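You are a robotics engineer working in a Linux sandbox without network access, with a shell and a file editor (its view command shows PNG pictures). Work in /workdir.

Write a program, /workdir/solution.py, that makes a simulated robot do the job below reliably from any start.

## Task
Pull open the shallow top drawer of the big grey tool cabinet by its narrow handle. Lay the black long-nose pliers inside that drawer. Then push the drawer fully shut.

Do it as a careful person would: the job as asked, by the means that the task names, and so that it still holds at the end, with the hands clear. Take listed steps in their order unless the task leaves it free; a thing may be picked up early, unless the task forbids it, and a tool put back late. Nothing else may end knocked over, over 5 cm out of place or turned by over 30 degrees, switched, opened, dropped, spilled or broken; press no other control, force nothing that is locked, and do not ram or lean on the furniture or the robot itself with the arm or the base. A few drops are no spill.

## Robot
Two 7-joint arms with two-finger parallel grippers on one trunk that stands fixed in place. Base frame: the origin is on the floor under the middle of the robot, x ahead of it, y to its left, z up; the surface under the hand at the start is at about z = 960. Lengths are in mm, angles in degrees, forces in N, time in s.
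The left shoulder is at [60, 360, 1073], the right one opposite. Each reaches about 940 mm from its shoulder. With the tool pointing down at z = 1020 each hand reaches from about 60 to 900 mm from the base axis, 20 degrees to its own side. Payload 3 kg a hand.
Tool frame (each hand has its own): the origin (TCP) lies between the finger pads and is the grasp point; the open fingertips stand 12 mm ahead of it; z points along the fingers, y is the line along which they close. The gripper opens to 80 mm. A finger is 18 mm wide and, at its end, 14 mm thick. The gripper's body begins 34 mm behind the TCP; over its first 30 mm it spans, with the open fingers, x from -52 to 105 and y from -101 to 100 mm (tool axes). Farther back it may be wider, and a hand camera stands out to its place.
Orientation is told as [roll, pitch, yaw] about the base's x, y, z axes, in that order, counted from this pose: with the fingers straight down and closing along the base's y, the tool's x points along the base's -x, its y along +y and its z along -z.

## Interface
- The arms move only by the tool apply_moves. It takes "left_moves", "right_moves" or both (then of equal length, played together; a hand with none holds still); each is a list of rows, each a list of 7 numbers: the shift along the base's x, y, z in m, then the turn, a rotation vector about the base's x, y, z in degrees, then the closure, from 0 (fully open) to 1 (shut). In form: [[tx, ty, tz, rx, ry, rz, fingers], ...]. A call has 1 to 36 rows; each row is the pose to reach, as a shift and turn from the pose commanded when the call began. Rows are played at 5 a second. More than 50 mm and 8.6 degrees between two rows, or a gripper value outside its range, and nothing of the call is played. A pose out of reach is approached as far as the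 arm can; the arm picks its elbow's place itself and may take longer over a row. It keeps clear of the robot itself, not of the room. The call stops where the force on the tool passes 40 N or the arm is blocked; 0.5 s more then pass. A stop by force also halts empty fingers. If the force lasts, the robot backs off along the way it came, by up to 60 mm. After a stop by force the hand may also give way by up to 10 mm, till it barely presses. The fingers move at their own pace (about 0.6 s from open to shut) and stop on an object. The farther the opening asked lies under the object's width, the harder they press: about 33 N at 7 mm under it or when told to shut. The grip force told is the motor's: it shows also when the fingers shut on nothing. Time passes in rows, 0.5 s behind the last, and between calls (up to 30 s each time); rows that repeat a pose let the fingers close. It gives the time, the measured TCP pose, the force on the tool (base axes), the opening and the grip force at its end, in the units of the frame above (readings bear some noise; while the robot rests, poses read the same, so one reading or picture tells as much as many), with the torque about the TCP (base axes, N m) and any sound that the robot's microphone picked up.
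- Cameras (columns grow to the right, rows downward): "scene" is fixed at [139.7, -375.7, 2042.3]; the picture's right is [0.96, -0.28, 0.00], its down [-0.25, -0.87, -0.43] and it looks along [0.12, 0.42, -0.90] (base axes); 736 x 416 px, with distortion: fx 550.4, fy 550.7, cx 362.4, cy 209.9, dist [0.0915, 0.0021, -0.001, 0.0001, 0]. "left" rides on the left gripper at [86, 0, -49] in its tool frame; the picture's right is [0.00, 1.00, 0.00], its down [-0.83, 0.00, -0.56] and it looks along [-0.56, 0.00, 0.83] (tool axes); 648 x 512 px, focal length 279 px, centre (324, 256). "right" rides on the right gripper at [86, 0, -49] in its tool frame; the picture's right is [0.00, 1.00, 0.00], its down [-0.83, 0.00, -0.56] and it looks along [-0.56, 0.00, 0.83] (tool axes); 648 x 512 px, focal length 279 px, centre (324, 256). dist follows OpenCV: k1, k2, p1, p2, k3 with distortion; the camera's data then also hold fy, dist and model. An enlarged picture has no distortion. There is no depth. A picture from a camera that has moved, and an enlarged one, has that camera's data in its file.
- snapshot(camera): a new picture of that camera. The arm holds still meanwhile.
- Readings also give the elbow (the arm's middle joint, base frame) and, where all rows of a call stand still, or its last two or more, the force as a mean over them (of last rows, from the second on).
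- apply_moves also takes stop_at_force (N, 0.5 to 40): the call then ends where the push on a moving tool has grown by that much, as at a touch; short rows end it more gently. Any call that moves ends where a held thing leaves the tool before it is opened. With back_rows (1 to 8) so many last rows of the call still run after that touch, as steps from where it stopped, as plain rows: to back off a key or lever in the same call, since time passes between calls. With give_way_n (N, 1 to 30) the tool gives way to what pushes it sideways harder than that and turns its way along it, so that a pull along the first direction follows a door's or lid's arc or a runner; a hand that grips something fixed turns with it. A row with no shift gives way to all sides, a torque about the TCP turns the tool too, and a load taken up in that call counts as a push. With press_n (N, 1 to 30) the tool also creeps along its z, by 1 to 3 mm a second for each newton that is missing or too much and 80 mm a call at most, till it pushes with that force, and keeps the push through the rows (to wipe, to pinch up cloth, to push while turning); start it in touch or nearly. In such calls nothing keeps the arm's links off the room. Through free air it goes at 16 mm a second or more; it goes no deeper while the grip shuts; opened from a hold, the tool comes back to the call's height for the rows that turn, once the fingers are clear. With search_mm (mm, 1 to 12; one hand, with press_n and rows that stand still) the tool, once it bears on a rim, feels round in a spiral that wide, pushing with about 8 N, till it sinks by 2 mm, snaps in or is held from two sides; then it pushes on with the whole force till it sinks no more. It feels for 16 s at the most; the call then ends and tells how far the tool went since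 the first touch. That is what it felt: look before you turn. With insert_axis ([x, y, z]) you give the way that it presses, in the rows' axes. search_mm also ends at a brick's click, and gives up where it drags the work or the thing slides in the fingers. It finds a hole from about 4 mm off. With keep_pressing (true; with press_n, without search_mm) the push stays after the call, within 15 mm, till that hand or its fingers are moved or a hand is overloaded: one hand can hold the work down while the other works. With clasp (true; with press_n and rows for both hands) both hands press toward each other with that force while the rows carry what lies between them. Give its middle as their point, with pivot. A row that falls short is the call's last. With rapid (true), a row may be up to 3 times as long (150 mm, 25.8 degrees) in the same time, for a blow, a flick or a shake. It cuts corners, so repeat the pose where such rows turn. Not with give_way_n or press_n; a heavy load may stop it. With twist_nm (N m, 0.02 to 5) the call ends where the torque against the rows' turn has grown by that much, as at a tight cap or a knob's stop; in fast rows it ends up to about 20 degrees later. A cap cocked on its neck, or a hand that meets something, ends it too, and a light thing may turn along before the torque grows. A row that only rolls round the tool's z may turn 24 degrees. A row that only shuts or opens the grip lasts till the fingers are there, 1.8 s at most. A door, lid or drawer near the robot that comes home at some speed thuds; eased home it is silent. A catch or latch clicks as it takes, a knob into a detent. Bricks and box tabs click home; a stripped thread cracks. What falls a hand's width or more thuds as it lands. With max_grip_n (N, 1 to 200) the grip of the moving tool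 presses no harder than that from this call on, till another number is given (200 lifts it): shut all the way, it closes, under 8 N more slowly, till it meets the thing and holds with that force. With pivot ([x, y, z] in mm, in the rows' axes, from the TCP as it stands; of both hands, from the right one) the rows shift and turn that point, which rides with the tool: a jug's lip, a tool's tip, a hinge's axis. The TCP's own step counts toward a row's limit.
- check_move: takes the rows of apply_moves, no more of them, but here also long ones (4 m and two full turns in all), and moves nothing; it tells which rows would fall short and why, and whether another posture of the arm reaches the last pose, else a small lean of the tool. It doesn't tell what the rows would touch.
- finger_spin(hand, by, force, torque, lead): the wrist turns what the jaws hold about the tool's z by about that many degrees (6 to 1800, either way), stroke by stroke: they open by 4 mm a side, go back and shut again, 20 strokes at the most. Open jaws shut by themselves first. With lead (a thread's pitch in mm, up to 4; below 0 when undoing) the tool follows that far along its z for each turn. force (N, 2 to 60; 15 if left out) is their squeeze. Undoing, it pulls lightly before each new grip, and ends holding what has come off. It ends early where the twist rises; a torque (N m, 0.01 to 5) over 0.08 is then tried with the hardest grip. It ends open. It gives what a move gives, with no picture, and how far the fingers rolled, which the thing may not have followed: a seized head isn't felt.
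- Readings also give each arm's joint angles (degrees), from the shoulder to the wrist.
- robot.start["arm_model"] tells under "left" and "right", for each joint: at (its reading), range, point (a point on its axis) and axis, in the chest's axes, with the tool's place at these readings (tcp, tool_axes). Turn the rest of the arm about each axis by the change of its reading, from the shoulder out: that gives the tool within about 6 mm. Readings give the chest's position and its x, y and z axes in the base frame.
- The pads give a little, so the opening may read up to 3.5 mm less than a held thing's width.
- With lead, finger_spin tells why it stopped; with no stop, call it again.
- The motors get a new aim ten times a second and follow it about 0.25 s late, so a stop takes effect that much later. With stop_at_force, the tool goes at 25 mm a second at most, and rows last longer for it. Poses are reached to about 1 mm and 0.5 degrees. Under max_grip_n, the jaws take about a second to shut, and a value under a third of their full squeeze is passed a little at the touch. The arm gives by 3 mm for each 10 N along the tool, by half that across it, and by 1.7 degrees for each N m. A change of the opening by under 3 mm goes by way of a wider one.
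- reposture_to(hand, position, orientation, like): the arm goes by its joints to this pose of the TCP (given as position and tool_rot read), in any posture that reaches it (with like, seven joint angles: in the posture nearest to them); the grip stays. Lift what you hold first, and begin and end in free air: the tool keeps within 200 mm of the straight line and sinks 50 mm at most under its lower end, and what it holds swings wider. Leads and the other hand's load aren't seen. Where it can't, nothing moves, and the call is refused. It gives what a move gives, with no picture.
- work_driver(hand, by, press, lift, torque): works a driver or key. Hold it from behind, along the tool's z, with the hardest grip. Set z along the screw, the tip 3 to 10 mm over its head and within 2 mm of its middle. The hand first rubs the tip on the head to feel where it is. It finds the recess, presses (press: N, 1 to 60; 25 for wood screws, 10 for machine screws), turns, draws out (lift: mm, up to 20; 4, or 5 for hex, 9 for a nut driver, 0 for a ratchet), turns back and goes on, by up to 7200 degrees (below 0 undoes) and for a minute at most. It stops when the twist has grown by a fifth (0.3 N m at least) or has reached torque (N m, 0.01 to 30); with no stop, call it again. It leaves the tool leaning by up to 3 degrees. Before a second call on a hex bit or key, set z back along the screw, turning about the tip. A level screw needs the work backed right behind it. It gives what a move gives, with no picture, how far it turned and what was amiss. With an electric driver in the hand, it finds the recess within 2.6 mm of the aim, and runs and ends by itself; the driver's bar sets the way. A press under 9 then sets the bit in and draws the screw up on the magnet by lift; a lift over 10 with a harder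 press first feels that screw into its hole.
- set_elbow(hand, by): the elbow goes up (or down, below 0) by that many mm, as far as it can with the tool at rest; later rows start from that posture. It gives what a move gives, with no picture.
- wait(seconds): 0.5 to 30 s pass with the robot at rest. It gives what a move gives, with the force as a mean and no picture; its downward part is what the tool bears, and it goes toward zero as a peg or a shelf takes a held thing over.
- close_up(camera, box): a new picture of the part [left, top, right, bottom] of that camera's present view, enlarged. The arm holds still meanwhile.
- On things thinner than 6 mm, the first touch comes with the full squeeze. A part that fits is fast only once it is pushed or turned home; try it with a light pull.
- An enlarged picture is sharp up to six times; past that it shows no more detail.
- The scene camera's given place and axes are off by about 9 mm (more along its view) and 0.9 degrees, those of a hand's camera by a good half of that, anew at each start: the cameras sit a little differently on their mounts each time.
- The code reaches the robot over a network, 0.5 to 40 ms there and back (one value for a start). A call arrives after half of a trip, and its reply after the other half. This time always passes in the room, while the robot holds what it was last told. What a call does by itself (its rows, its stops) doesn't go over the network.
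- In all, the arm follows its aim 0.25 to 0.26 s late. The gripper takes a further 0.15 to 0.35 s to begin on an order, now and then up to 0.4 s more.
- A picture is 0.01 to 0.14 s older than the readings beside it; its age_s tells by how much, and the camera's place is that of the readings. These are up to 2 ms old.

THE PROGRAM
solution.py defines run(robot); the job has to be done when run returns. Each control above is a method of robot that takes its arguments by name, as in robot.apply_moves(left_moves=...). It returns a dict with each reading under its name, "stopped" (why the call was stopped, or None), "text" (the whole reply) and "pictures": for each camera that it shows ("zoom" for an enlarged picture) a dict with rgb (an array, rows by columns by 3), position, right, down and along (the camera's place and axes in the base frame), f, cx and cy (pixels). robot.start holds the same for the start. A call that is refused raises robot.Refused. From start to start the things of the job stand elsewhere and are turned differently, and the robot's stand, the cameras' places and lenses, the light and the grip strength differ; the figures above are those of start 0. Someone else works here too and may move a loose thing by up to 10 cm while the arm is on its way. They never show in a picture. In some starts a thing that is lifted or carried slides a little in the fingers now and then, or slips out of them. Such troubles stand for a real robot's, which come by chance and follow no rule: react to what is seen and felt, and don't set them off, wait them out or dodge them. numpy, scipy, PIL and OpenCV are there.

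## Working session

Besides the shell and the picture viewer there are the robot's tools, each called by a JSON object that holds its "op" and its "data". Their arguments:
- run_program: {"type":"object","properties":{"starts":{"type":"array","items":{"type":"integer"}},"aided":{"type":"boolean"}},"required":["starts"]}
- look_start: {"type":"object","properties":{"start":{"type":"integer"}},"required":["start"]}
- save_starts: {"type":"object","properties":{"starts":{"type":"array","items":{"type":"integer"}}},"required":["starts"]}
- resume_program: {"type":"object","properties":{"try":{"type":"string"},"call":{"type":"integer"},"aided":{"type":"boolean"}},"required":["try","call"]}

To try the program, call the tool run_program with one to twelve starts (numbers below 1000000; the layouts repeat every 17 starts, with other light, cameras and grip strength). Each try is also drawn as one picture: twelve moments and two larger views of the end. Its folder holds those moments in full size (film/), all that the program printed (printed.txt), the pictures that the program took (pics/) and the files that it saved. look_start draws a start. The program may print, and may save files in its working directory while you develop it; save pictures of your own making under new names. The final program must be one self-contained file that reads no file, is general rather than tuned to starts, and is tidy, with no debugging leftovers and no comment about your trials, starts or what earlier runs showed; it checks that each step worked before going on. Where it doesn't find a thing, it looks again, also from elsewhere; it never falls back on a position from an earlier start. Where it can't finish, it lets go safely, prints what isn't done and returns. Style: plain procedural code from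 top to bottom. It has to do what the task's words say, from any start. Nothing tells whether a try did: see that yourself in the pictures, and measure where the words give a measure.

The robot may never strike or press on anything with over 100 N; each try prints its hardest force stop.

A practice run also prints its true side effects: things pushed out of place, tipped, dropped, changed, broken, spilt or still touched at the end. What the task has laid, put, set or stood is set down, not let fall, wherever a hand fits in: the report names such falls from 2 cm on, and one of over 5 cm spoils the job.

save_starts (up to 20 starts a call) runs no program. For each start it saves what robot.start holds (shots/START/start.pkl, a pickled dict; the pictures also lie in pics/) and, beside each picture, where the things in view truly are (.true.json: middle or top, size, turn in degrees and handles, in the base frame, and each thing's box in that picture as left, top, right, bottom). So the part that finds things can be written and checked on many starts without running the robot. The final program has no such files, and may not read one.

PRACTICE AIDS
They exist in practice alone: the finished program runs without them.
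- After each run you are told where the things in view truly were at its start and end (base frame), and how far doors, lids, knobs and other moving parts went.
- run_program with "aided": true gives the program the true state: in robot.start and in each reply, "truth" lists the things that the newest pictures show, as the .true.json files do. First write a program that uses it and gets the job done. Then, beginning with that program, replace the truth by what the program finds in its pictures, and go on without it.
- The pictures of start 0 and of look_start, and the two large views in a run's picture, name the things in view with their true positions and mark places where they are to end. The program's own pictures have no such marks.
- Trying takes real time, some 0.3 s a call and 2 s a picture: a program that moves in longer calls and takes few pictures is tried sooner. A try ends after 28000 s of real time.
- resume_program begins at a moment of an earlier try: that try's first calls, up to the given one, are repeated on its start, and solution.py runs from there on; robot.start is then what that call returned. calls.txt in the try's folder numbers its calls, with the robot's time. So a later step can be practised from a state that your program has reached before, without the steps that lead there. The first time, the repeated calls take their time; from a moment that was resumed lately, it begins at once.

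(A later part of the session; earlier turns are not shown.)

{"op": "run_program", "data": {"starts": [300,301,302,303,304,305,306,307,308,309,310,311], "aided": false}}

```text
start 300: the program ran to its end; ended at 129 s after 54 calls; force stops 0; side effects: none; picture: runs/036_start300/film.png
truly, at the start (base frame, mm): top tool cabinet drawer middle [701.0, -130.0, 872.0], slid to 0.0 (shut 0.0, open 375.0); long-nose pliers middle [681.0, 59.0, 966.0], turned 74.0 degrees; hand brush middle [660.0, -212.0, 999.0], turned -90.0 degrees; pliers handle middle [658.0, 57.0, 966.0], turned to -0.0 degrees (shut 0.0, open 30.0); dustpan middle [860.0, -262.0, 992.0], turned -90.0 degrees
truly, at the end (base frame, mm): top tool cabinet drawer middle [701.0, -130.0, 872.0], slid to -0.0 (shut 0.0, open 375.0); long-nose pliers middle [730.0, -42.0, 858.0], turned -177.0 degrees; hand brush middle [660.0, -212.0, 999.0], turned -90.0 degrees
truly, parts that move: top tool cabinet drawer slides from 0 (shut) to 375 (open) mm: 0 at the start, 0 to 287.6 on the way, -0 at the end; pliers handle turns from 0 (shut) to 30 (open) degrees: -0 at the start, -0 to 2.1 on the way, 1.8 at the end; second tool cabinet drawer slides from 0 (shut) to 375 (open) mm: 0 at the start, 0 to 0 on the way, 0 at the end; third tool cabinet drawer slides from 0 (shut) to 375 (open) mm: 0 at the start, 0 to 0 on the way, 0 at the end; fourth tool cabinet drawer slides from 0 (shut) to 375 (open) mm: 0 at the start, 0 to 0 on the way, 0 at the end
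Done: the pliers lie in the top drawer and it is shut.

start 301: the program ran to its end; ended at 125 s after 54 calls; force stops 0; side effects: none; picture: runs/036_start301/film.png
truly, at the start (base frame, mm): top tool cabinet drawer middle [701.0, -130.0, 872.0], slid to 0.0 (shut 0.0, open 375.0); long-nose pliers middle [821.0, 121.0, 966.0], turned -4.0 degrees; hand brush middle [660.0, -129.0, 999.0], turned -90.0 degrees; pliers handle middle [813.0, 144.0, 966.0], turned to -0.0 degrees (shut 0.0, open 30.0); dustpan middle [860.0, -179.0, 992.0], turned -90.0 degrees
truly, at the end (base frame, mm): top tool cabinet drawer middle [701.0, -130.0, 872.0], slid to -0.0 (shut 0.0, open 375.0); long-nose pliers middle [730.0, -56.0, 858.0], turned 1.0 degrees; hand brush middle [660.0, -129.0, 999.0], turned -90.0 degrees
truly, parts that move: top tool cabinet drawer slides from 0 (shut) to 375 (open) mm: 0 at the start, 0 to 289.7 on the way, -0 at the end; pliers handle turns from 0 (shut) to 30 (open) degrees: -0 at the start, -0 to 0.6 on the way, -0 at the end; second tool cabinet drawer slides from 0 (shut) to 375 (open) mm: 0 at the start, 0 to 0 on the way, 0 at the end; third tool cabinet drawer slides from 0 (shut) to 375 (open) mm: 0 at the start, 0 to 0 on the way, 0 at the end; fourth tool cabinet drawer slides from 0 (shut) to 375 (open) mm: 0 at the start, 0 to 0 on the way, 0 at the end; top right small parts cabinet drawer slides from 0 (shut) to 117 (open) mm: 0 at the start, 0 to 0 on the way, 0 at the end; middle right small parts cabinet drawer slides from 0 (shut) to 117 (open) mm: 0 at the start, 0 to 0 on the way, 0 at the end
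Done: the pliers lie in the top drawer and it is shut.

start 302: the program ran to its end; ended at 150 s after 67 calls; force stops 0; side effects: none; picture: runs/036_start302/film.png
truly, at the start (base frame, mm): top tool cabinet drawer middle [701.0, -130.0, 872.0], slid to 0.0 (shut 0.0, open 375.0); long-nose pliers middle [767.0, 110.0, 966.0], turned 63.0 degrees; pliers handle middle [743.0, 112.0, 966.0], turned to -0.0 degrees (shut 0.0, open 30.0); hand brush middle [660.0, -202.0, 999.0], turned -90.0 degrees; pinion gear middle [906.0, 387.0, 912.0], turned 83.0 degrees; pinion gear middle [903.0, 412.0, 912.0], turned -9.0 degrees; pinion gear middle [933.0, 383.0, 912.0], turned -37.0 degrees; pinion gear middle [908.0, 443.0, 912.0], turned 115.0 degrees; parts scale tare button middle [574.0, 395.0, 759.0], slid to -0.0 (shut 0.0, open 2.0); top right small parts cabinet drawer middle [950.0, 413.0, 925.0], slid to 0.0 (shut 0.0, open 117.0); pinion gear middle [938.0, 445.0, 912.0], turned 85.0 degrees; bearing bush middle [904.0, 495.0, 910.0], turned -62.0 degrees
truly, at the end (base frame, mm): top tool cabinet drawer middle [701.0, -130.0, 872.0], slid to 0.0 (shut 0.0, open 375.0); long-nose pliers middle [738.0, -50.0, 858.0], turned 1.0 degrees; hand brush middle [660.0, -202.0, 999.0], turned -90.0 degrees
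truly, parts that move: top tool cabinet drawer slides from 0 (shut) to 375 (open) mm: 0 at the start, 0 to 287.6 on the way, 0 at the end; pliers handle turns from 0 (shut) to 30 (open) degrees: -0 at the start, -0 to 0.6 on the way, -0 at the end; parts scale tare button slides from 0 (shut) to 2 (open) mm: -0 at the start, -0 to -0 on the way, -0 at the end; top right small parts cabinet drawer slides from 0 (shut) to 117 (open) mm: 0 at the start, 0 to 0 on the way, 0 at the end; second tool cabinet drawer slides from 0 (shut) to 375 (open) mm: 0 at the start, 0 to 0 on the way, 0 at the end; third tool cabinet drawer slides from 0 (shut) to 375 (open) mm: 0 at the start, 0 to 0 on the way, 0 at the end; fourth tool cabinet drawer slides from 0 (shut) to 375 (open) mm: 0 at the start, 0 to 0 on the way, 0 at the end; middle right small parts cabinet drawer slides from 0 (shut) to 117 (open) mm: 0 at the start, 0 to 0 on the way, 0 at the end
Done: the pliers lie in the top drawer and it is shut.

start 303: the program ran to its end; ended at 160 s after 76 calls; force stops 0; side effects: none; picture: runs/036_start303/film.png
truly, at the start (base frame, mm): top tool cabinet drawer middle [751.0, -180.0, 872.0], slid to 0.0 (shut 0.0, open 375.0); long-nose pliers middle [716.0, 75.0, 966.0], turned -178.0 degrees; hand brush middle [710.0, -190.0, 999.0], turned -90.0 degrees; pliers handle middle [725.0, 53.0, 966.0], turned to -0.0 degrees (shut 0.0, open 30.0); dustpan middle [910.0, -240.0, 992.0], turned -90.0 degrees
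truly, at the end (base frame, mm): top tool cabinet drawer middle [751.0, -180.0, 872.0], slid to -0.0 (shut 0.0, open 375.0); long-nose pliers middle [779.0, -92.0, 858.0], turned -178.0 degrees; hand brush middle [710.0, -190.0, 999.0], turned -90.0 degrees
truly, parts that move: top tool cabinet drawer slides from 0 (shut) to 375 (open) mm: 0 at the start, 0 to 287.7 on the way, -0 at the end; pliers handle turns from 0 (shut) to 30 (open) degrees: -0 at the start, -0 to 1.2 on the way, 0.1 at the end; second tool cabinet drawer slides from 0 (shut) to 375 (open) mm: 0 at the start, 0 to 0 on the way, 0 at the end; third tool cabinet drawer slides from 0 (shut) to 375 (open) mm: 0 at the start, 0 to 0 on the way, 0 at the end; fourth tool cabinet drawer slides from 0 (shut) to 375 (open) mm: 0 at the start, 0 to 0 on the way, 0 at the end; top right small parts cabinet drawer slides from 0 (shut) to 117 (open) mm: 0 at the start, 0 to 0 on the way, 0 at the end; parts scale tare button slides from 0 (shut) to 2 (open) mm: -0 at the start, -0 to -0 on the way, -0 at the end; middle right small parts cabinet drawer slides from 0 (shut) to 117 (open) mm: 0 at the start, 0 to 0 on the way, 0 at the end
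The pliers slipped out of the fingers; looking for them.
Done: the pliers lie in the top drawer and it is shut.

start 304: the program ran to its end; ended at 151 s after 71 calls; force stops 0; side effects: none; picture: runs/036_start304/film.png
truly, at the start (base frame, mm): top tool cabinet drawer middle [651.0, -130.0, 872.0], slid to 0.0 (shut 0.0, open 375.0); long-nose pliers middle [689.0, 154.0, 966.0], turned -4.0 degrees; pliers handle middle [681.0, 177.0, 966.0], turned to -0.0 degrees (shut 0.0, open 30.0); hand brush middle [610.0, -63.0, 999.0], turned -90.0 degrees; pinion gear middle [856.0, 387.0, 912.0], turned 83.0 degrees; pinion gear middle [853.0, 412.0, 912.0], turned -9.0 degrees; dustpan middle [810.0, -113.0, 992.0], turned -90.0 degrees; pinion gear middle [883.0, 383.0, 912.0], turned -37.0 degrees; pinion gear middle [858.0, 443.0, 912.0], turned 115.0 degrees; pinion gear middle [887.0, 413.0, 912.0], turned -113.0 degrees; top right small parts cabinet drawer middle [900.0, 413.0, 925.0], slid to 0.0 (shut 0.0, open 117.0); pinion gear middle [888.0, 445.0, 912.0], turned 85.0 degrees; second tool cabinet drawer middle [651.0, -130.0, 779.0], slid to 0.0 (shut 0.0, open 375.0)
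truly, at the end (base frame, mm): top tool cabinet drawer middle [651.0, -130.0, 872.0], slid to -0.0 (shut 0.0, open 375.0); long-nose pliers middle [680.0, -46.0, 858.0], turned -3.0 degrees; hand brush middle [610.0, -63.0, 999.0], turned -90.0 degrees
truly, parts that move: top tool cabinet drawer slides from 0 (shut) to 375 (open) mm: 0 at the start, 0 to 288.9 on the way, -0 at the end; pliers handle turns from 0 (shut) to 30 (open) degrees: -0 at the start, -0 to 1.3 on the way, 0.8 at the end; top right small parts cabinet drawer slides from 0 (shut) to 117 (open) mm: 0 at the start, 0 to 0 on the way, 0 at the end; second tool cabinet drawer slides from 0 (shut) to 375 (open) mm: 0 at the start, 0 to 0 on the way, 0 at the end; third tool cabinet drawer slides from 0 (shut) to 375 (open) mm: 0 at the start, 0 to 0 on the way, 0 at the end; fourth tool cabinet drawer slides from 0 (shut) to 375 (open) mm: 0 at the start, 0 to 0 on the way, 0 at the end; middle right small parts cabinet drawer slides from 0 (shut) to 117 (open) mm: 0 at the start, 0 to 0 on the way, 0 at the end; top left small parts cabinet drawer slides from 0 (shut) to 117 (open) mm: 0 at the start, 0 to 0 on the way, 0 at the end
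The pliers slipped out of the fingers; looking for them.
Done: the pliers lie in the top drawer and it is shut.

start 305: the program ran to its end; ended at 128 s after 53 calls; force stops 0; side effects: none; picture: runs/036_start305/film.png
truly, at the start (base frame, mm): top tool cabinet drawer middle [751.0, -130.0, 872.0], slid to 0.0 (shut 0.0, open 375.0); long-nose pliers middle [732.0, 104.0, 966.0], turned 22.0 degrees; hand brush middle [710.0, -139.0, 999.0], turned -90.0 degrees; pliers handle middle [716.0, 121.0, 966.0], turned to -0.0 degrees (shut 0.0, open 30.0)
truly, at the end (base frame, mm): top tool cabinet drawer middle [751.0, -130.0, 872.0], slid to -0.0 (shut 0.0, open 375.0); long-nose pliers middle [794.0, -52.0, 858.0], turned -1.0 degrees; hand brush middle [710.0, -139.0, 999.0], turned -90.0 degrees
truly, parts that move: top tool cabinet drawer slides from 0 (shut) to 375 (open) mm: 0 at the start, 0 to 289.4 on the way, -0 at the end; pliers handle turns from 0 (shut) to 30 (open) degrees: -0 at the start, -0 to 0.3 on the way, -0 at the end; second tool cabinet drawer slides from 0 (shut) to 375 (open) mm: 0 at the start, 0 to 0 on the way, 0 at the end; third tool cabinet drawer slides from 0 (shut) to 375 (open) mm: 0 at the start, 0 to 0 on the way, 0 at the end; fourth tool cabinet drawer slides from 0 (shut) to 375 (open) mm: 0 at the start, 0 to 0 on the way, 0 at the end; top right small parts cabinet drawer slides from 0 (shut) to 117 (open) mm: 0 at the start, 0 to 0 on the way, 0 at the end; parts scale tare button slides from 0 (shut) to 2 (open) mm: -0 at the start, -0 to -0 on the way, -0 at the end; middle right small parts cabinet drawer slides from 0 (shut) to 117 (open) mm: 0 at the start, 0 to 0 on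 the way, 0 at the end
Done: the pliers lie in the top drawer and it is shut.

start 306: the program ran to its end; ended at 164 s after 79 calls; force stops 0; side effects: none; picture: runs/036_start306/film.png
truly, at the start (base frame, mm): top tool cabinet drawer middle [601.0, -130.0, 872.0], slid to 0.0 (shut 0.0, open 375.0); long-nose pliers middle [592.0, 161.0, 966.0], turned -180.0 degrees; pliers handle middle [601.0, 139.0, 966.0], turned to -0.0 degrees (shut 0.0, open 30.0); hand brush middle [560.0, -68.0, 999.0], turned -90.0 degrees; dustpan middle [760.0, -118.0, 992.0], turned -90.0 degrees; second tool cabinet drawer middle [601.0, -130.0, 779.0], slid to 0.0 (shut 0.0, open 375.0)
truly, at the end (base frame, mm): top tool cabinet drawer middle [601.0, -130.0, 872.0], slid to -0.0 (shut 0.0, open 375.0); long-nose pliers middle [609.0, -41.0, 858.0], turned -178.0 degrees; hand brush middle [560.0, -68.0, 999.0], turned -90.0 degrees
truly, parts that move: top tool cabinet drawer slides from 0 (shut) to 375 (open) mm: 0 at the start, 0 to 253.3 on the way, -0 at the end; pliers handle turns from 0 (shut) to 30 (open) degrees: -0 at the start, -0 to 2.4 on the way, 2.2 at the end; second tool cabinet drawer slides from 0 (shut) to 375 (open) mm: 0 at the start, 0 to 0 on the way, 0 at the end; third tool cabinet drawer slides from 0 (shut) to 375 (open) mm: 0 at the start, 0 to 0 on the way, 0 at the end; fourth tool cabinet drawer slides from 0 (shut) to 375 (open) mm: 0 at the start, 0 to 0 on the way, 0 at the end; top right small parts cabinet drawer slides from 0 (shut) to 117 (open) mm: 0 at the start, 0 to 0 on the way, 0 at the end; middle right small parts cabinet drawer slides from 0 (shut) to 117 (open) mm: 0 at the start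, 0 to 0 on the way, 0 at the end; parts scale tare button slides from 0 (shut) to 2 (open) mm: -0 at the start, -0 to -0 on the way, -0 at the end
Done: the pliers lie in the top drawer and it is shut.

start 307: the program ran to its end; ended at 124 s after 53 calls; force stops 0; side effects: none; picture: runs/036_start307/film.png
truly, at the start (base frame, mm): top tool cabinet drawer middle [601.0, -130.0, 872.0], slid to 0.0 (shut 0.0, open 375.0); long-nose pliers middle [734.0, 67.0, 966.0], turned 157.0 degrees; hand brush middle [560.0, -224.0, 999.0], turned -90.0 degrees; pliers handle middle [734.0, 43.0, 966.0], turned to -0.0 degrees (shut 0.0, open 30.0); dustpan middle [760.0, -274.0, 992.0], turned -90.0 degrees; pinion gear middle [806.0, 387.0, 912.0], turned 83.0 degrees
truly, at the end (base frame, mm): top tool cabinet drawer middle [601.0, -130.0, 872.0], slid to -0.0 (shut 0.0, open 375.0); long-nose pliers middle [610.0, -52.0, 858.0], turned -180.0 degrees; hand brush middle [560.0, -224.0, 999.0], turned -90.0 degrees
truly, parts that move: top tool cabinet drawer slides from 0 (shut) to 375 (open) mm: 0 at the start, 0 to 253.9 on the way, -0 at the end; pliers handle turns from 0 (shut) to 30 (open) degrees: -0 at the start, -0 to 0.5 on the way, 0.5 at the end; second tool cabinet drawer slides from 0 (shut) to 375 (open) mm: 0 at the start, 0 to 0 on the way, 0 at the end; third tool cabinet drawer slides from 0 (shut) to 375 (open) mm: 0 at the start, 0 to 0 on the way, 0 at the end; fourth tool cabinet drawer slides from 0 (shut) to 375 (open) mm: 0 at the start, 0 to 0 on the way, 0 at the end; top right small parts cabinet drawer slides from 0 (shut) to 117 (open) mm: 0 at the start, 0 to 0 on the way, 0 at the end; middle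 right small parts cabinet drawer slides from 0 (shut) to 117 (open) mm: 0 at the start, 0 to 0 on the way, 0 at the end; bottom right small parts cabinet drawer slides from 0 (shut) to 117 (open) mm: 0 at the start, 0 to 0 on the way, 0 at the end
Done: the pliers lie in the top drawer and it is shut.

start 308: the program ran to its end; ended at 179 s after 79 calls; force stops 0; side effects: none; picture: runs/036_start308/film.png
truly, at the start (base frame, mm): top tool cabinet drawer middle [751.0, -480.0, 872.0], slid to 0.0 (shut 0.0, open 375.0); long-nose pliers middle [916.0, -246.0, 966.0], turned 170.0 degrees
truly, at the end (base frame, mm): top tool cabinet drawer middle [751.0, -480.0, 872.0], slid to -0.0 (shut 0.0, open 375.0); long-nose pliers middle [788.0, -373.0, 858.0], turned 179.0 degrees
truly, parts that move: top tool cabinet drawer slides from 0 (shut) to 375 (open) mm: 0 at the start, 0 to 289 on the way, -0 at the end; parts scale tare button slides from 0 (shut) to 2 (open) mm: -0 at the start, -0 to -0 on the way, -0 at the end; second tool cabinet drawer slides from 0 (shut) to 375 (open) mm: 0 at the start, 0 to 0 on the way, 0 at the end; pliers handle turns from 0 (shut) to 30 (open) degrees: -0 at the start, -0 to 0.8 on the way, 0.8 at the end; third tool cabinet drawer slides from 0 (shut) to 375 (open) mm: 0 at the start, 0 to 0 on the way, 0 at the end; fourth tool cabinet drawer slides from 0 (shut) to 375 (open) mm: 0 at the start, 0 to 0 on the way, 0 at the end; top right small parts cabinet drawer slides from 0 (shut) to 117 (open) mm: 0 at the start, 0 to 0 on the way, 0 at the end; light switch rocker turns from -7 (shut) to 7 (open) degrees: 7 at the start, 7 to 7 on the way, 7 at the end
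Done: the pliers lie in the top drawer and it is shut.

start 309: the program ran to its end; ended at 215 s after 104 calls; force stops 0; side effects: none; picture: runs/036_start309/film.png
truly, at the start (base frame, mm): top tool cabinet drawer middle [701.0, -130.0, 872.0], slid to 0.0 (shut 0.0, open 375.0); long-nose pliers middle [820.0, 166.0, 966.0], turned 9.0 degrees; hand brush middle [660.0, -65.0, 999.0], turned -90.0 degrees; pliers handle middle [808.0, 187.0, 966.0], turned to 0.3 degrees (shut 0.0, open 30.0); dustpan middle [860.0, -115.0, 992.0], turned -90.0 degrees; parts scale tare button middle [574.0, 395.0, 759.0], slid to -0.0 (shut 0.0, open 2.0); second tool cabinet drawer middle [701.0, -130.0, 779.0], slid to 0.0 (shut 0.0, open 375.0)
truly, at the end (base frame, mm): top tool cabinet drawer middle [701.0, -130.0, 872.0], slid to -0.0 (shut 0.0, open 375.0); long-nose pliers middle [738.0, -52.0, 858.0], turned 0.0 degrees; hand brush middle [660.0, -65.0, 999.0], turned -90.0 degrees
truly, parts that move: top tool cabinet drawer slides from 0 (shut) to 375 (open) mm: 0 at the start, 0 to 288.7 on the way, -0 at the end; pliers handle turns from 0 (shut) to 30 (open) degrees: 0.3 at the start, 0 to 3.2 on the way, -0 at the end; parts scale tare button slides from 0 (shut) to 2 (open) mm: -0 at the start, -0 to -0 on the way, -0 at the end; second tool cabinet drawer slides from 0 (shut) to 375 (open) mm: 0 at the start, 0 to 0 on the way, 0 at the end; third tool cabinet drawer slides from 0 (shut) to 375 (open) mm: 0 at the start, 0 to 0 on the way, 0 at the end; fourth tool cabinet drawer slides from 0 (shut) to 375 (open) mm: 0 at the start, 0 to 0 on the way, 0 at the end; top right small parts cabinet drawer slides from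 0 (shut) to 117 (open) mm: 0 at the start, 0 to 0 on the way, 0 at the end; middle right small parts cabinet drawer slides from 0 (shut) to 117 (open) mm: 0 at the start, 0 to 0 on the way, 0 at the end
The pliers slipped out of the fingers; looking for them.
Done: the pliers lie in the top drawer and it is shut.

start 310: the program ran to its end; ended at 173 s after 77 calls; force stops 0; side effects: none; picture: runs/036_start310/film.png
truly, at the start (base frame, mm): top tool cabinet drawer middle [751.0, -80.0, 872.0], slid to 0.0 (shut 0.0, open 375.0); long-nose pliers middle [950.0, 165.0, 966.0], turned -169.0 degrees; hand brush middle [710.0, -173.0, 999.0], turned -90.0 degrees; dustpan middle [910.0, -223.0, 992.0], turned -90.0 degrees
truly, at the end (base frame, mm): top tool cabinet drawer middle [751.0, -80.0, 872.0], slid to -0.0 (shut 0.0, open 375.0); long-nose pliers middle [787.0, 19.0, 858.0], turned -178.0 degrees; hand brush middle [710.0, -173.0, 999.0], turned -90.0 degrees
truly, parts that move: top tool cabinet drawer slides from 0 (shut) to 375 (open) mm: 0 at the start, 0 to 289.2 on the way, -0 at the end; second tool cabinet drawer slides from 0 (shut) to 375 (open) mm: 0 at the start, 0 to 0 on the way, 0 at the end; third tool cabinet drawer slides from 0 (shut) to 375 (open) mm: 0 at the start, 0 to 0 on the way, 0 at the end; fourth tool cabinet drawer slides from 0 (shut) to 375 (open) mm: 0 at the start, 0 to 0 on the way, 0 at the end; pliers handle turns from 0 (shut) to 30 (open) degrees: -0 at the start, -0 to 1.1 on the way, 1.1 at the end; top right small parts cabinet drawer slides from 0 (shut) to 117 (open) mm: 0 at the start, 0 to 0 on the way, 0 at the end; middle right small parts cabinet drawer slides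 from 0 (shut) to 117 (open) mm: 0 at the start, 0 to 0 on the way, 0 at the end; bottom right small parts cabinet drawer slides from 0 (shut) to 117 (open) mm: 0 at the start, 0 to 0 on the way, 0 at the end
Done: the pliers lie in the top drawer and it is shut.

start 311: the program ran to its end; ended at 233 s after 100 calls; force stops 0; side effects: none; picture: runs/036_start311/film.png
truly, at the start (base frame, mm): top tool cabinet drawer middle [701.0, -180.0, 872.0], slid to 0.0 (shut 0.0, open 375.0); long-nose pliers middle [706.0, 113.0, 966.0], turned 174.0 degrees; pliers handle middle [713.0, 90.0, 966.0], turned to -0.0 degrees (shut 0.0, open 30.0); hand brush middle [660.0, -88.0, 999.0], turned -90.0 degrees; parts scale tare button middle [574.0, 345.0, 759.0], slid to -0.0 (shut 0.0, open 2.0)
truly, at the end (base frame, mm): top tool cabinet drawer middle [701.0, -180.0, 872.0], slid to -0.0 (shut 0.0, open 375.0); long-nose pliers middle [715.0, -93.0, 858.0], turned -179.0 degrees; hand brush middle [660.0, -88.0, 999.0], turned -90.0 degrees
truly, parts that move: top tool cabinet drawer slides from 0 (shut) to 375 (open) mm: 0 at the start, 0 to 288.2 on the way, -0 at the end; pliers handle turns from 0 (shut) to 30 (open) degrees: -0 at the start, -0 to 1.9 on the way, 1 at the end; parts scale tare button slides from 0 (shut) to 2 (open) mm: -0 at the start, -0 to -0 on the way, -0 at the end; second tool cabinet drawer slides from 0 (shut) to 375 (open) mm: 0 at the start, 0 to 0 on the way, 0 at the end; third tool cabinet drawer slides from 0 (shut) to 375 (open) mm: 0 at the start, 0 to 0 on the way, 0 at the end; fourth tool cabinet drawer slides from 0 (shut) to 375 (open) mm: 0 at the start, 0 to 0 on the way, 0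 at the end; light switch rocker turns from -7 (shut) to 7 (open) degrees: 7 at the start, 7 to 7 on the way, 7 at the end; top right small parts cabinet drawer slides from 0 (shut) to 117 (open) mm: 0 at the start, 0 to 0 on the way, 0 at the end
Done: the pliers lie in the top drawer and it is shut.
```

View /workdir/runs/036_start309/film.png

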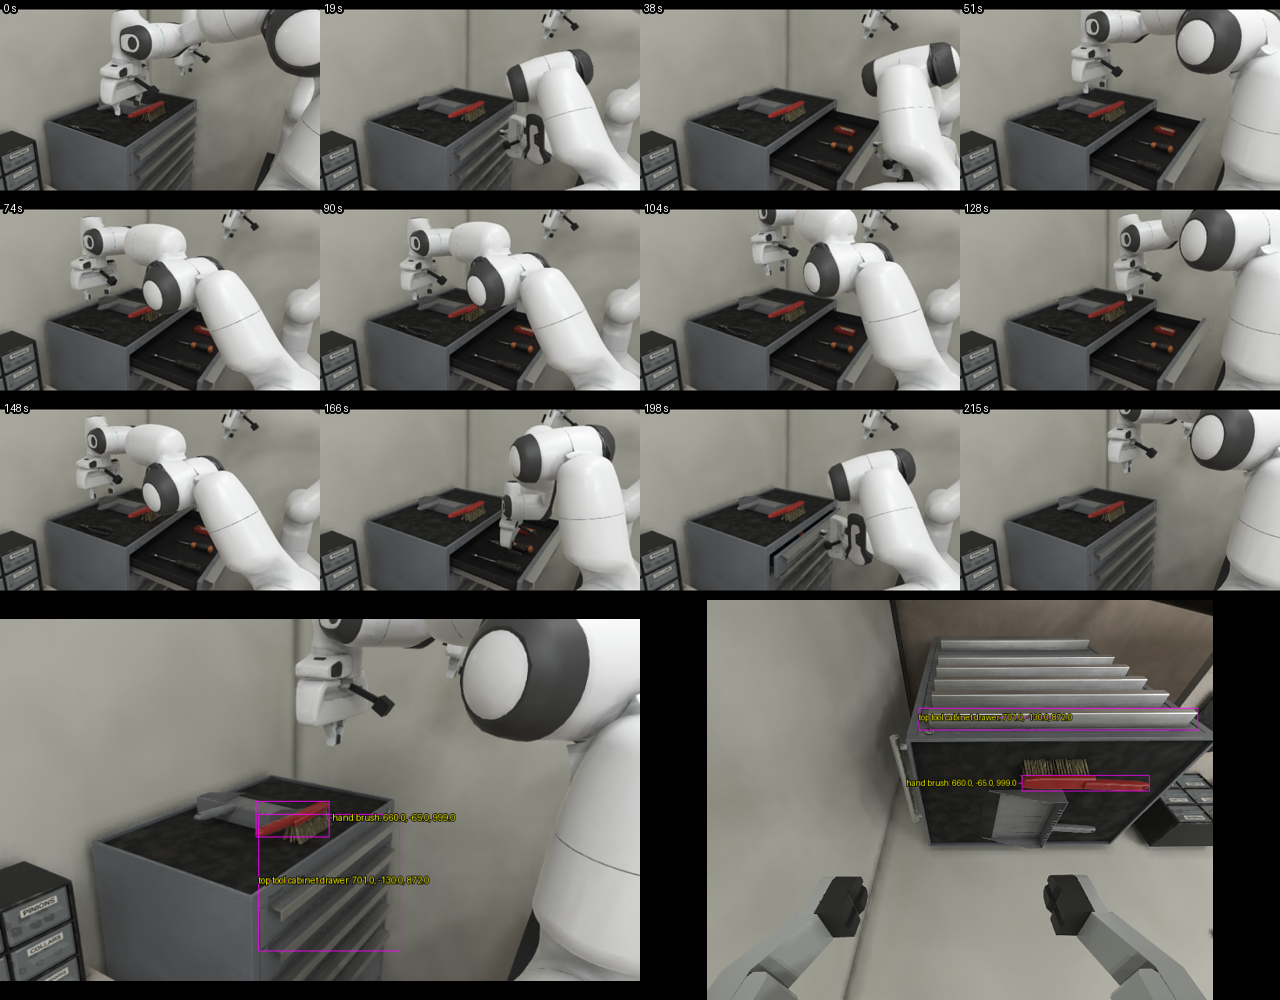

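View /workdir/runs/036_start311/film.png

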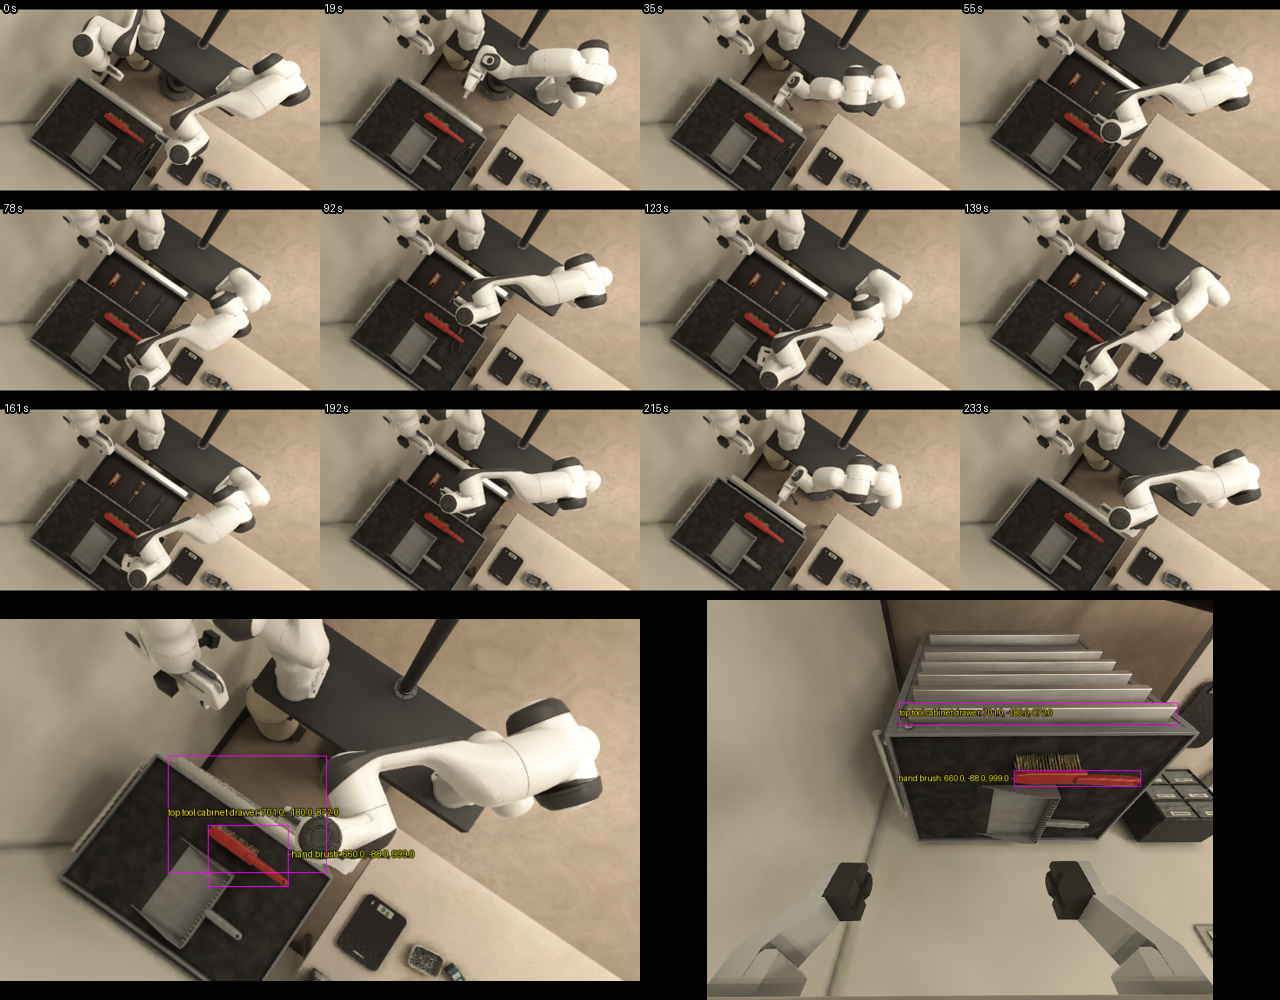

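```bash
cd /workdir && ls runs/036_start309 runs/036_start309/pics && for s in 303 304 309 311; do echo "== $s"; cat runs/036_start$s/printed.txt; done; head -c 1500 runs/036_start303/calls.txt; cat mont.py
```

```text
runs/036_start309:
calls.txt
film
film.png
pics
printed.txt
solution.py

runs/036_start309/pics:
000_left.json
000_left.png
000_right.json
000_right.png
000_scene.json
000_scene.png
002_right.json
002_right.png
004_left.json
004_left.png
026_left.json
026_left.png
029_left.json
029_left.png
031_left.json
031_left.png
034_left.json
034_left.png
036_left.json
036_left.png
041_left.json
041_left.png
047_left.json
047_left.png
056_left.json
056_left.png
058_left.json
058_left.png
061_left.json
061_left.png
064_left.json
064_left.png
066_left.json
066_left.png
070_left.json
070_left.png
076_left.json
076_left.png
082_left.json
082_left.png
084_left.json
084_left.png
086_left.json
086_left.png
089_left.json
089_left.png
091_left.json
091_left.png
096_left.json
096_left.png
102_left.json
102_left.png
114_left.json
114_left.png
== 303
The pliers slipped out of the fingers; looking for them.
Done: the pliers lie in the top drawer and it is shut.
== 304
The pliers slipped out of the fingers; looking for them.
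Done: the pliers lie in the top drawer and it is shut.
== 309
The pliers slipped out of the fingers; looking for them.
Done: the pliers lie in the top drawer and it is shut.
== 311
Done: the pliers lie in the top drawer and it is shut.
1 2.0 s apply_moves
2 2.0 s snapshot
3 4.4 s apply_moves
4 4.4 s snapshot
5 12.2 s apply_moves
6 16.9 s apply_moves
7 19.4 s apply_moves
8 27.1 s apply_moves
9 27.8 s apply_moves
10 29.1 s apply_moves
11 30.6 s apply_moves
12 32.5 s apply_moves
13 34.0 s apply_moves
14 38.5 s apply_moves
15 40.2 s apply_moves
16 41.1 s apply_moves
17 45.8 s apply_moves
18 49.1 s apply_moves
19 50.4 s apply_moves
20 50.4 s snapshot
21 51.6 s apply_moves
22 51.6 s snapshot
23 53.5 s apply_moves
24 53.5 s snapshot
25 60.4 s apply_moves
26 61.5 s apply_moves
27 61.5 s snapshot
28 63.2 s apply_moves
29 64.1 s apply_moves
30 65.6 s apply_moves
31 67.9 s apply_moves
32 67.9 s snapshot
33 69.5 s apply_moves
34 72.7 s apply_moves
35 74.0 s apply_moves
36 75.1 s apply_moves
37 75.1 s snapshot
38 76.0 s apply_moves
39 76.0 s snapshot
40 77.8 s apply_moves
41 77.8 s snapshot
42 85.2 s apply_moves
43 85.2 s snapshot
44 87.2 s apply_moves
45 87.2 s snapshot
46 89.7 s apply_moves
47 89.7 s snapshot
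48 96.7 s apply_moves
49 97.8 s apply_moves
50 97.8 s snapshot
51 99.8 s apply_moves
52 100.7 s apply_moves
53 102.2 s apply_moves
54 104.2 s apply_moves
55 104.2 s snapshot
56 105.6 s apply_moves
57 110.1 s apply_moves
58 112.0 s apply_moves
59 114.3 s apply_moves
60 115.4 s apply_moves
61 116.5 s apply_moves
62 118.6 s apply_moves
63 119.7 s apply_moves
64 119.7 s snapshot
65 122.5 s apply_moves
66 127.2 s apply_moves
67 130.3 s apply_moves
68 136.1 s apply_moves
69 137.2 s apply_moves
70 141.9 s apply_moves
71import sys,cv2,numpy as np
# mont.py out cols scale files...
out,cols,sc=sys.argv[1],int(sys.argv[2]),float(sys.argv[3])
ims=[]
for f in sys.argv[4:]:
    im=cv2.imread(f); im=(255*(im/255.)**0.65).astype(np.uint8)
    im=cv2.resize(im,(int(648*sc),int(512*sc)),interpolation=cv2.INTER_AREA); cv2.putText(im,f.replace('runs/','').replace('/pics',''),(4,14),0,0.45,(0,255,255),1); ims.append(im)
while len(ims)%cols: ims.append(ims[0]*0)
cv2.imwrite(out,np.vstack([np.hstack(ims[i:i+cols]) for i in range(0,len(ims),cols)]))
```

```bash
cd /workdir && f=""; for s in $(seq 300 311); do f="$f $(ls runs/036_start$s/pics/*.png | grep -v scene | tail -1)"; done; python3 mont.py /tmp/m_end.png 4 0.6 $f; for s in 303 304 309; do ls runs/036_start$s/pics/*.png | sed 's/.*pics.//' | tr '\n' ' '; echo; done
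```

```text
000_left.png 000_right.png 000_scene.png 002_right.png 004_left.png 026_left.png 029_left.png 031_left.png 035_left.png 041_left.png 047_left.png 049_left.png 052_left.png 055_left.png 057_left.png 059_left.png 063_left.png 069_left.png 080_left.png 
000_left.png 000_right.png 000_scene.png 002_right.png 004_left.png 026_left.png 029_left.png 031_left.png 035_left.png 041_left.png 047_left.png 049_left.png 052_left.png 056_left.png 062_left.png 074_left.png 
000_left.png 000_right.png 000_scene.png 002_right.png 004_left.png 026_left.png 029_left.png 031_left.png 034_left.png 036_left.png 041_left.png 047_left.png 056_left.png 058_left.png 061_left.png 064_left.png 066_left.png 070_left.png 076_left.png 082_left.png 084_left.png 086_left.png 089_left.png 091_left.png 096_left.png 102_left.png 114_left.png 
```

View /tmp/m_end.png

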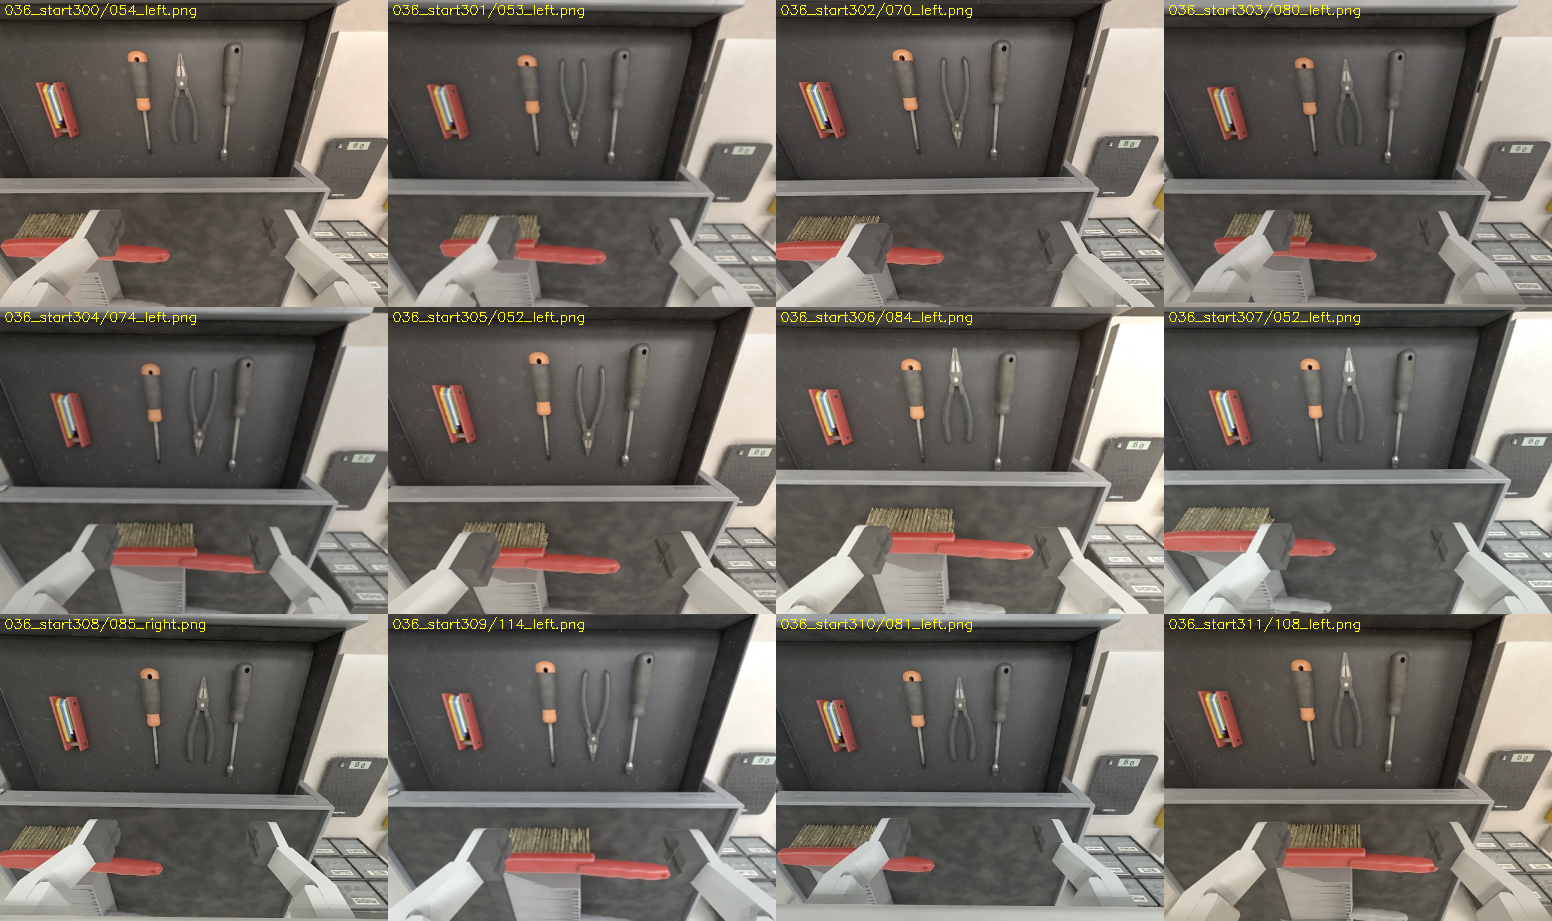

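```bash
cd /workdir && python3 mont.py /tmp/m_slip.png 3 0.7 runs/036_start303/pics/{031,047,052}_left.png runs/036_start304/pics/{031,047,052}_left.png runs/036_start309/pics/{061,082,086}_left.png
```

```text
(no output)
```

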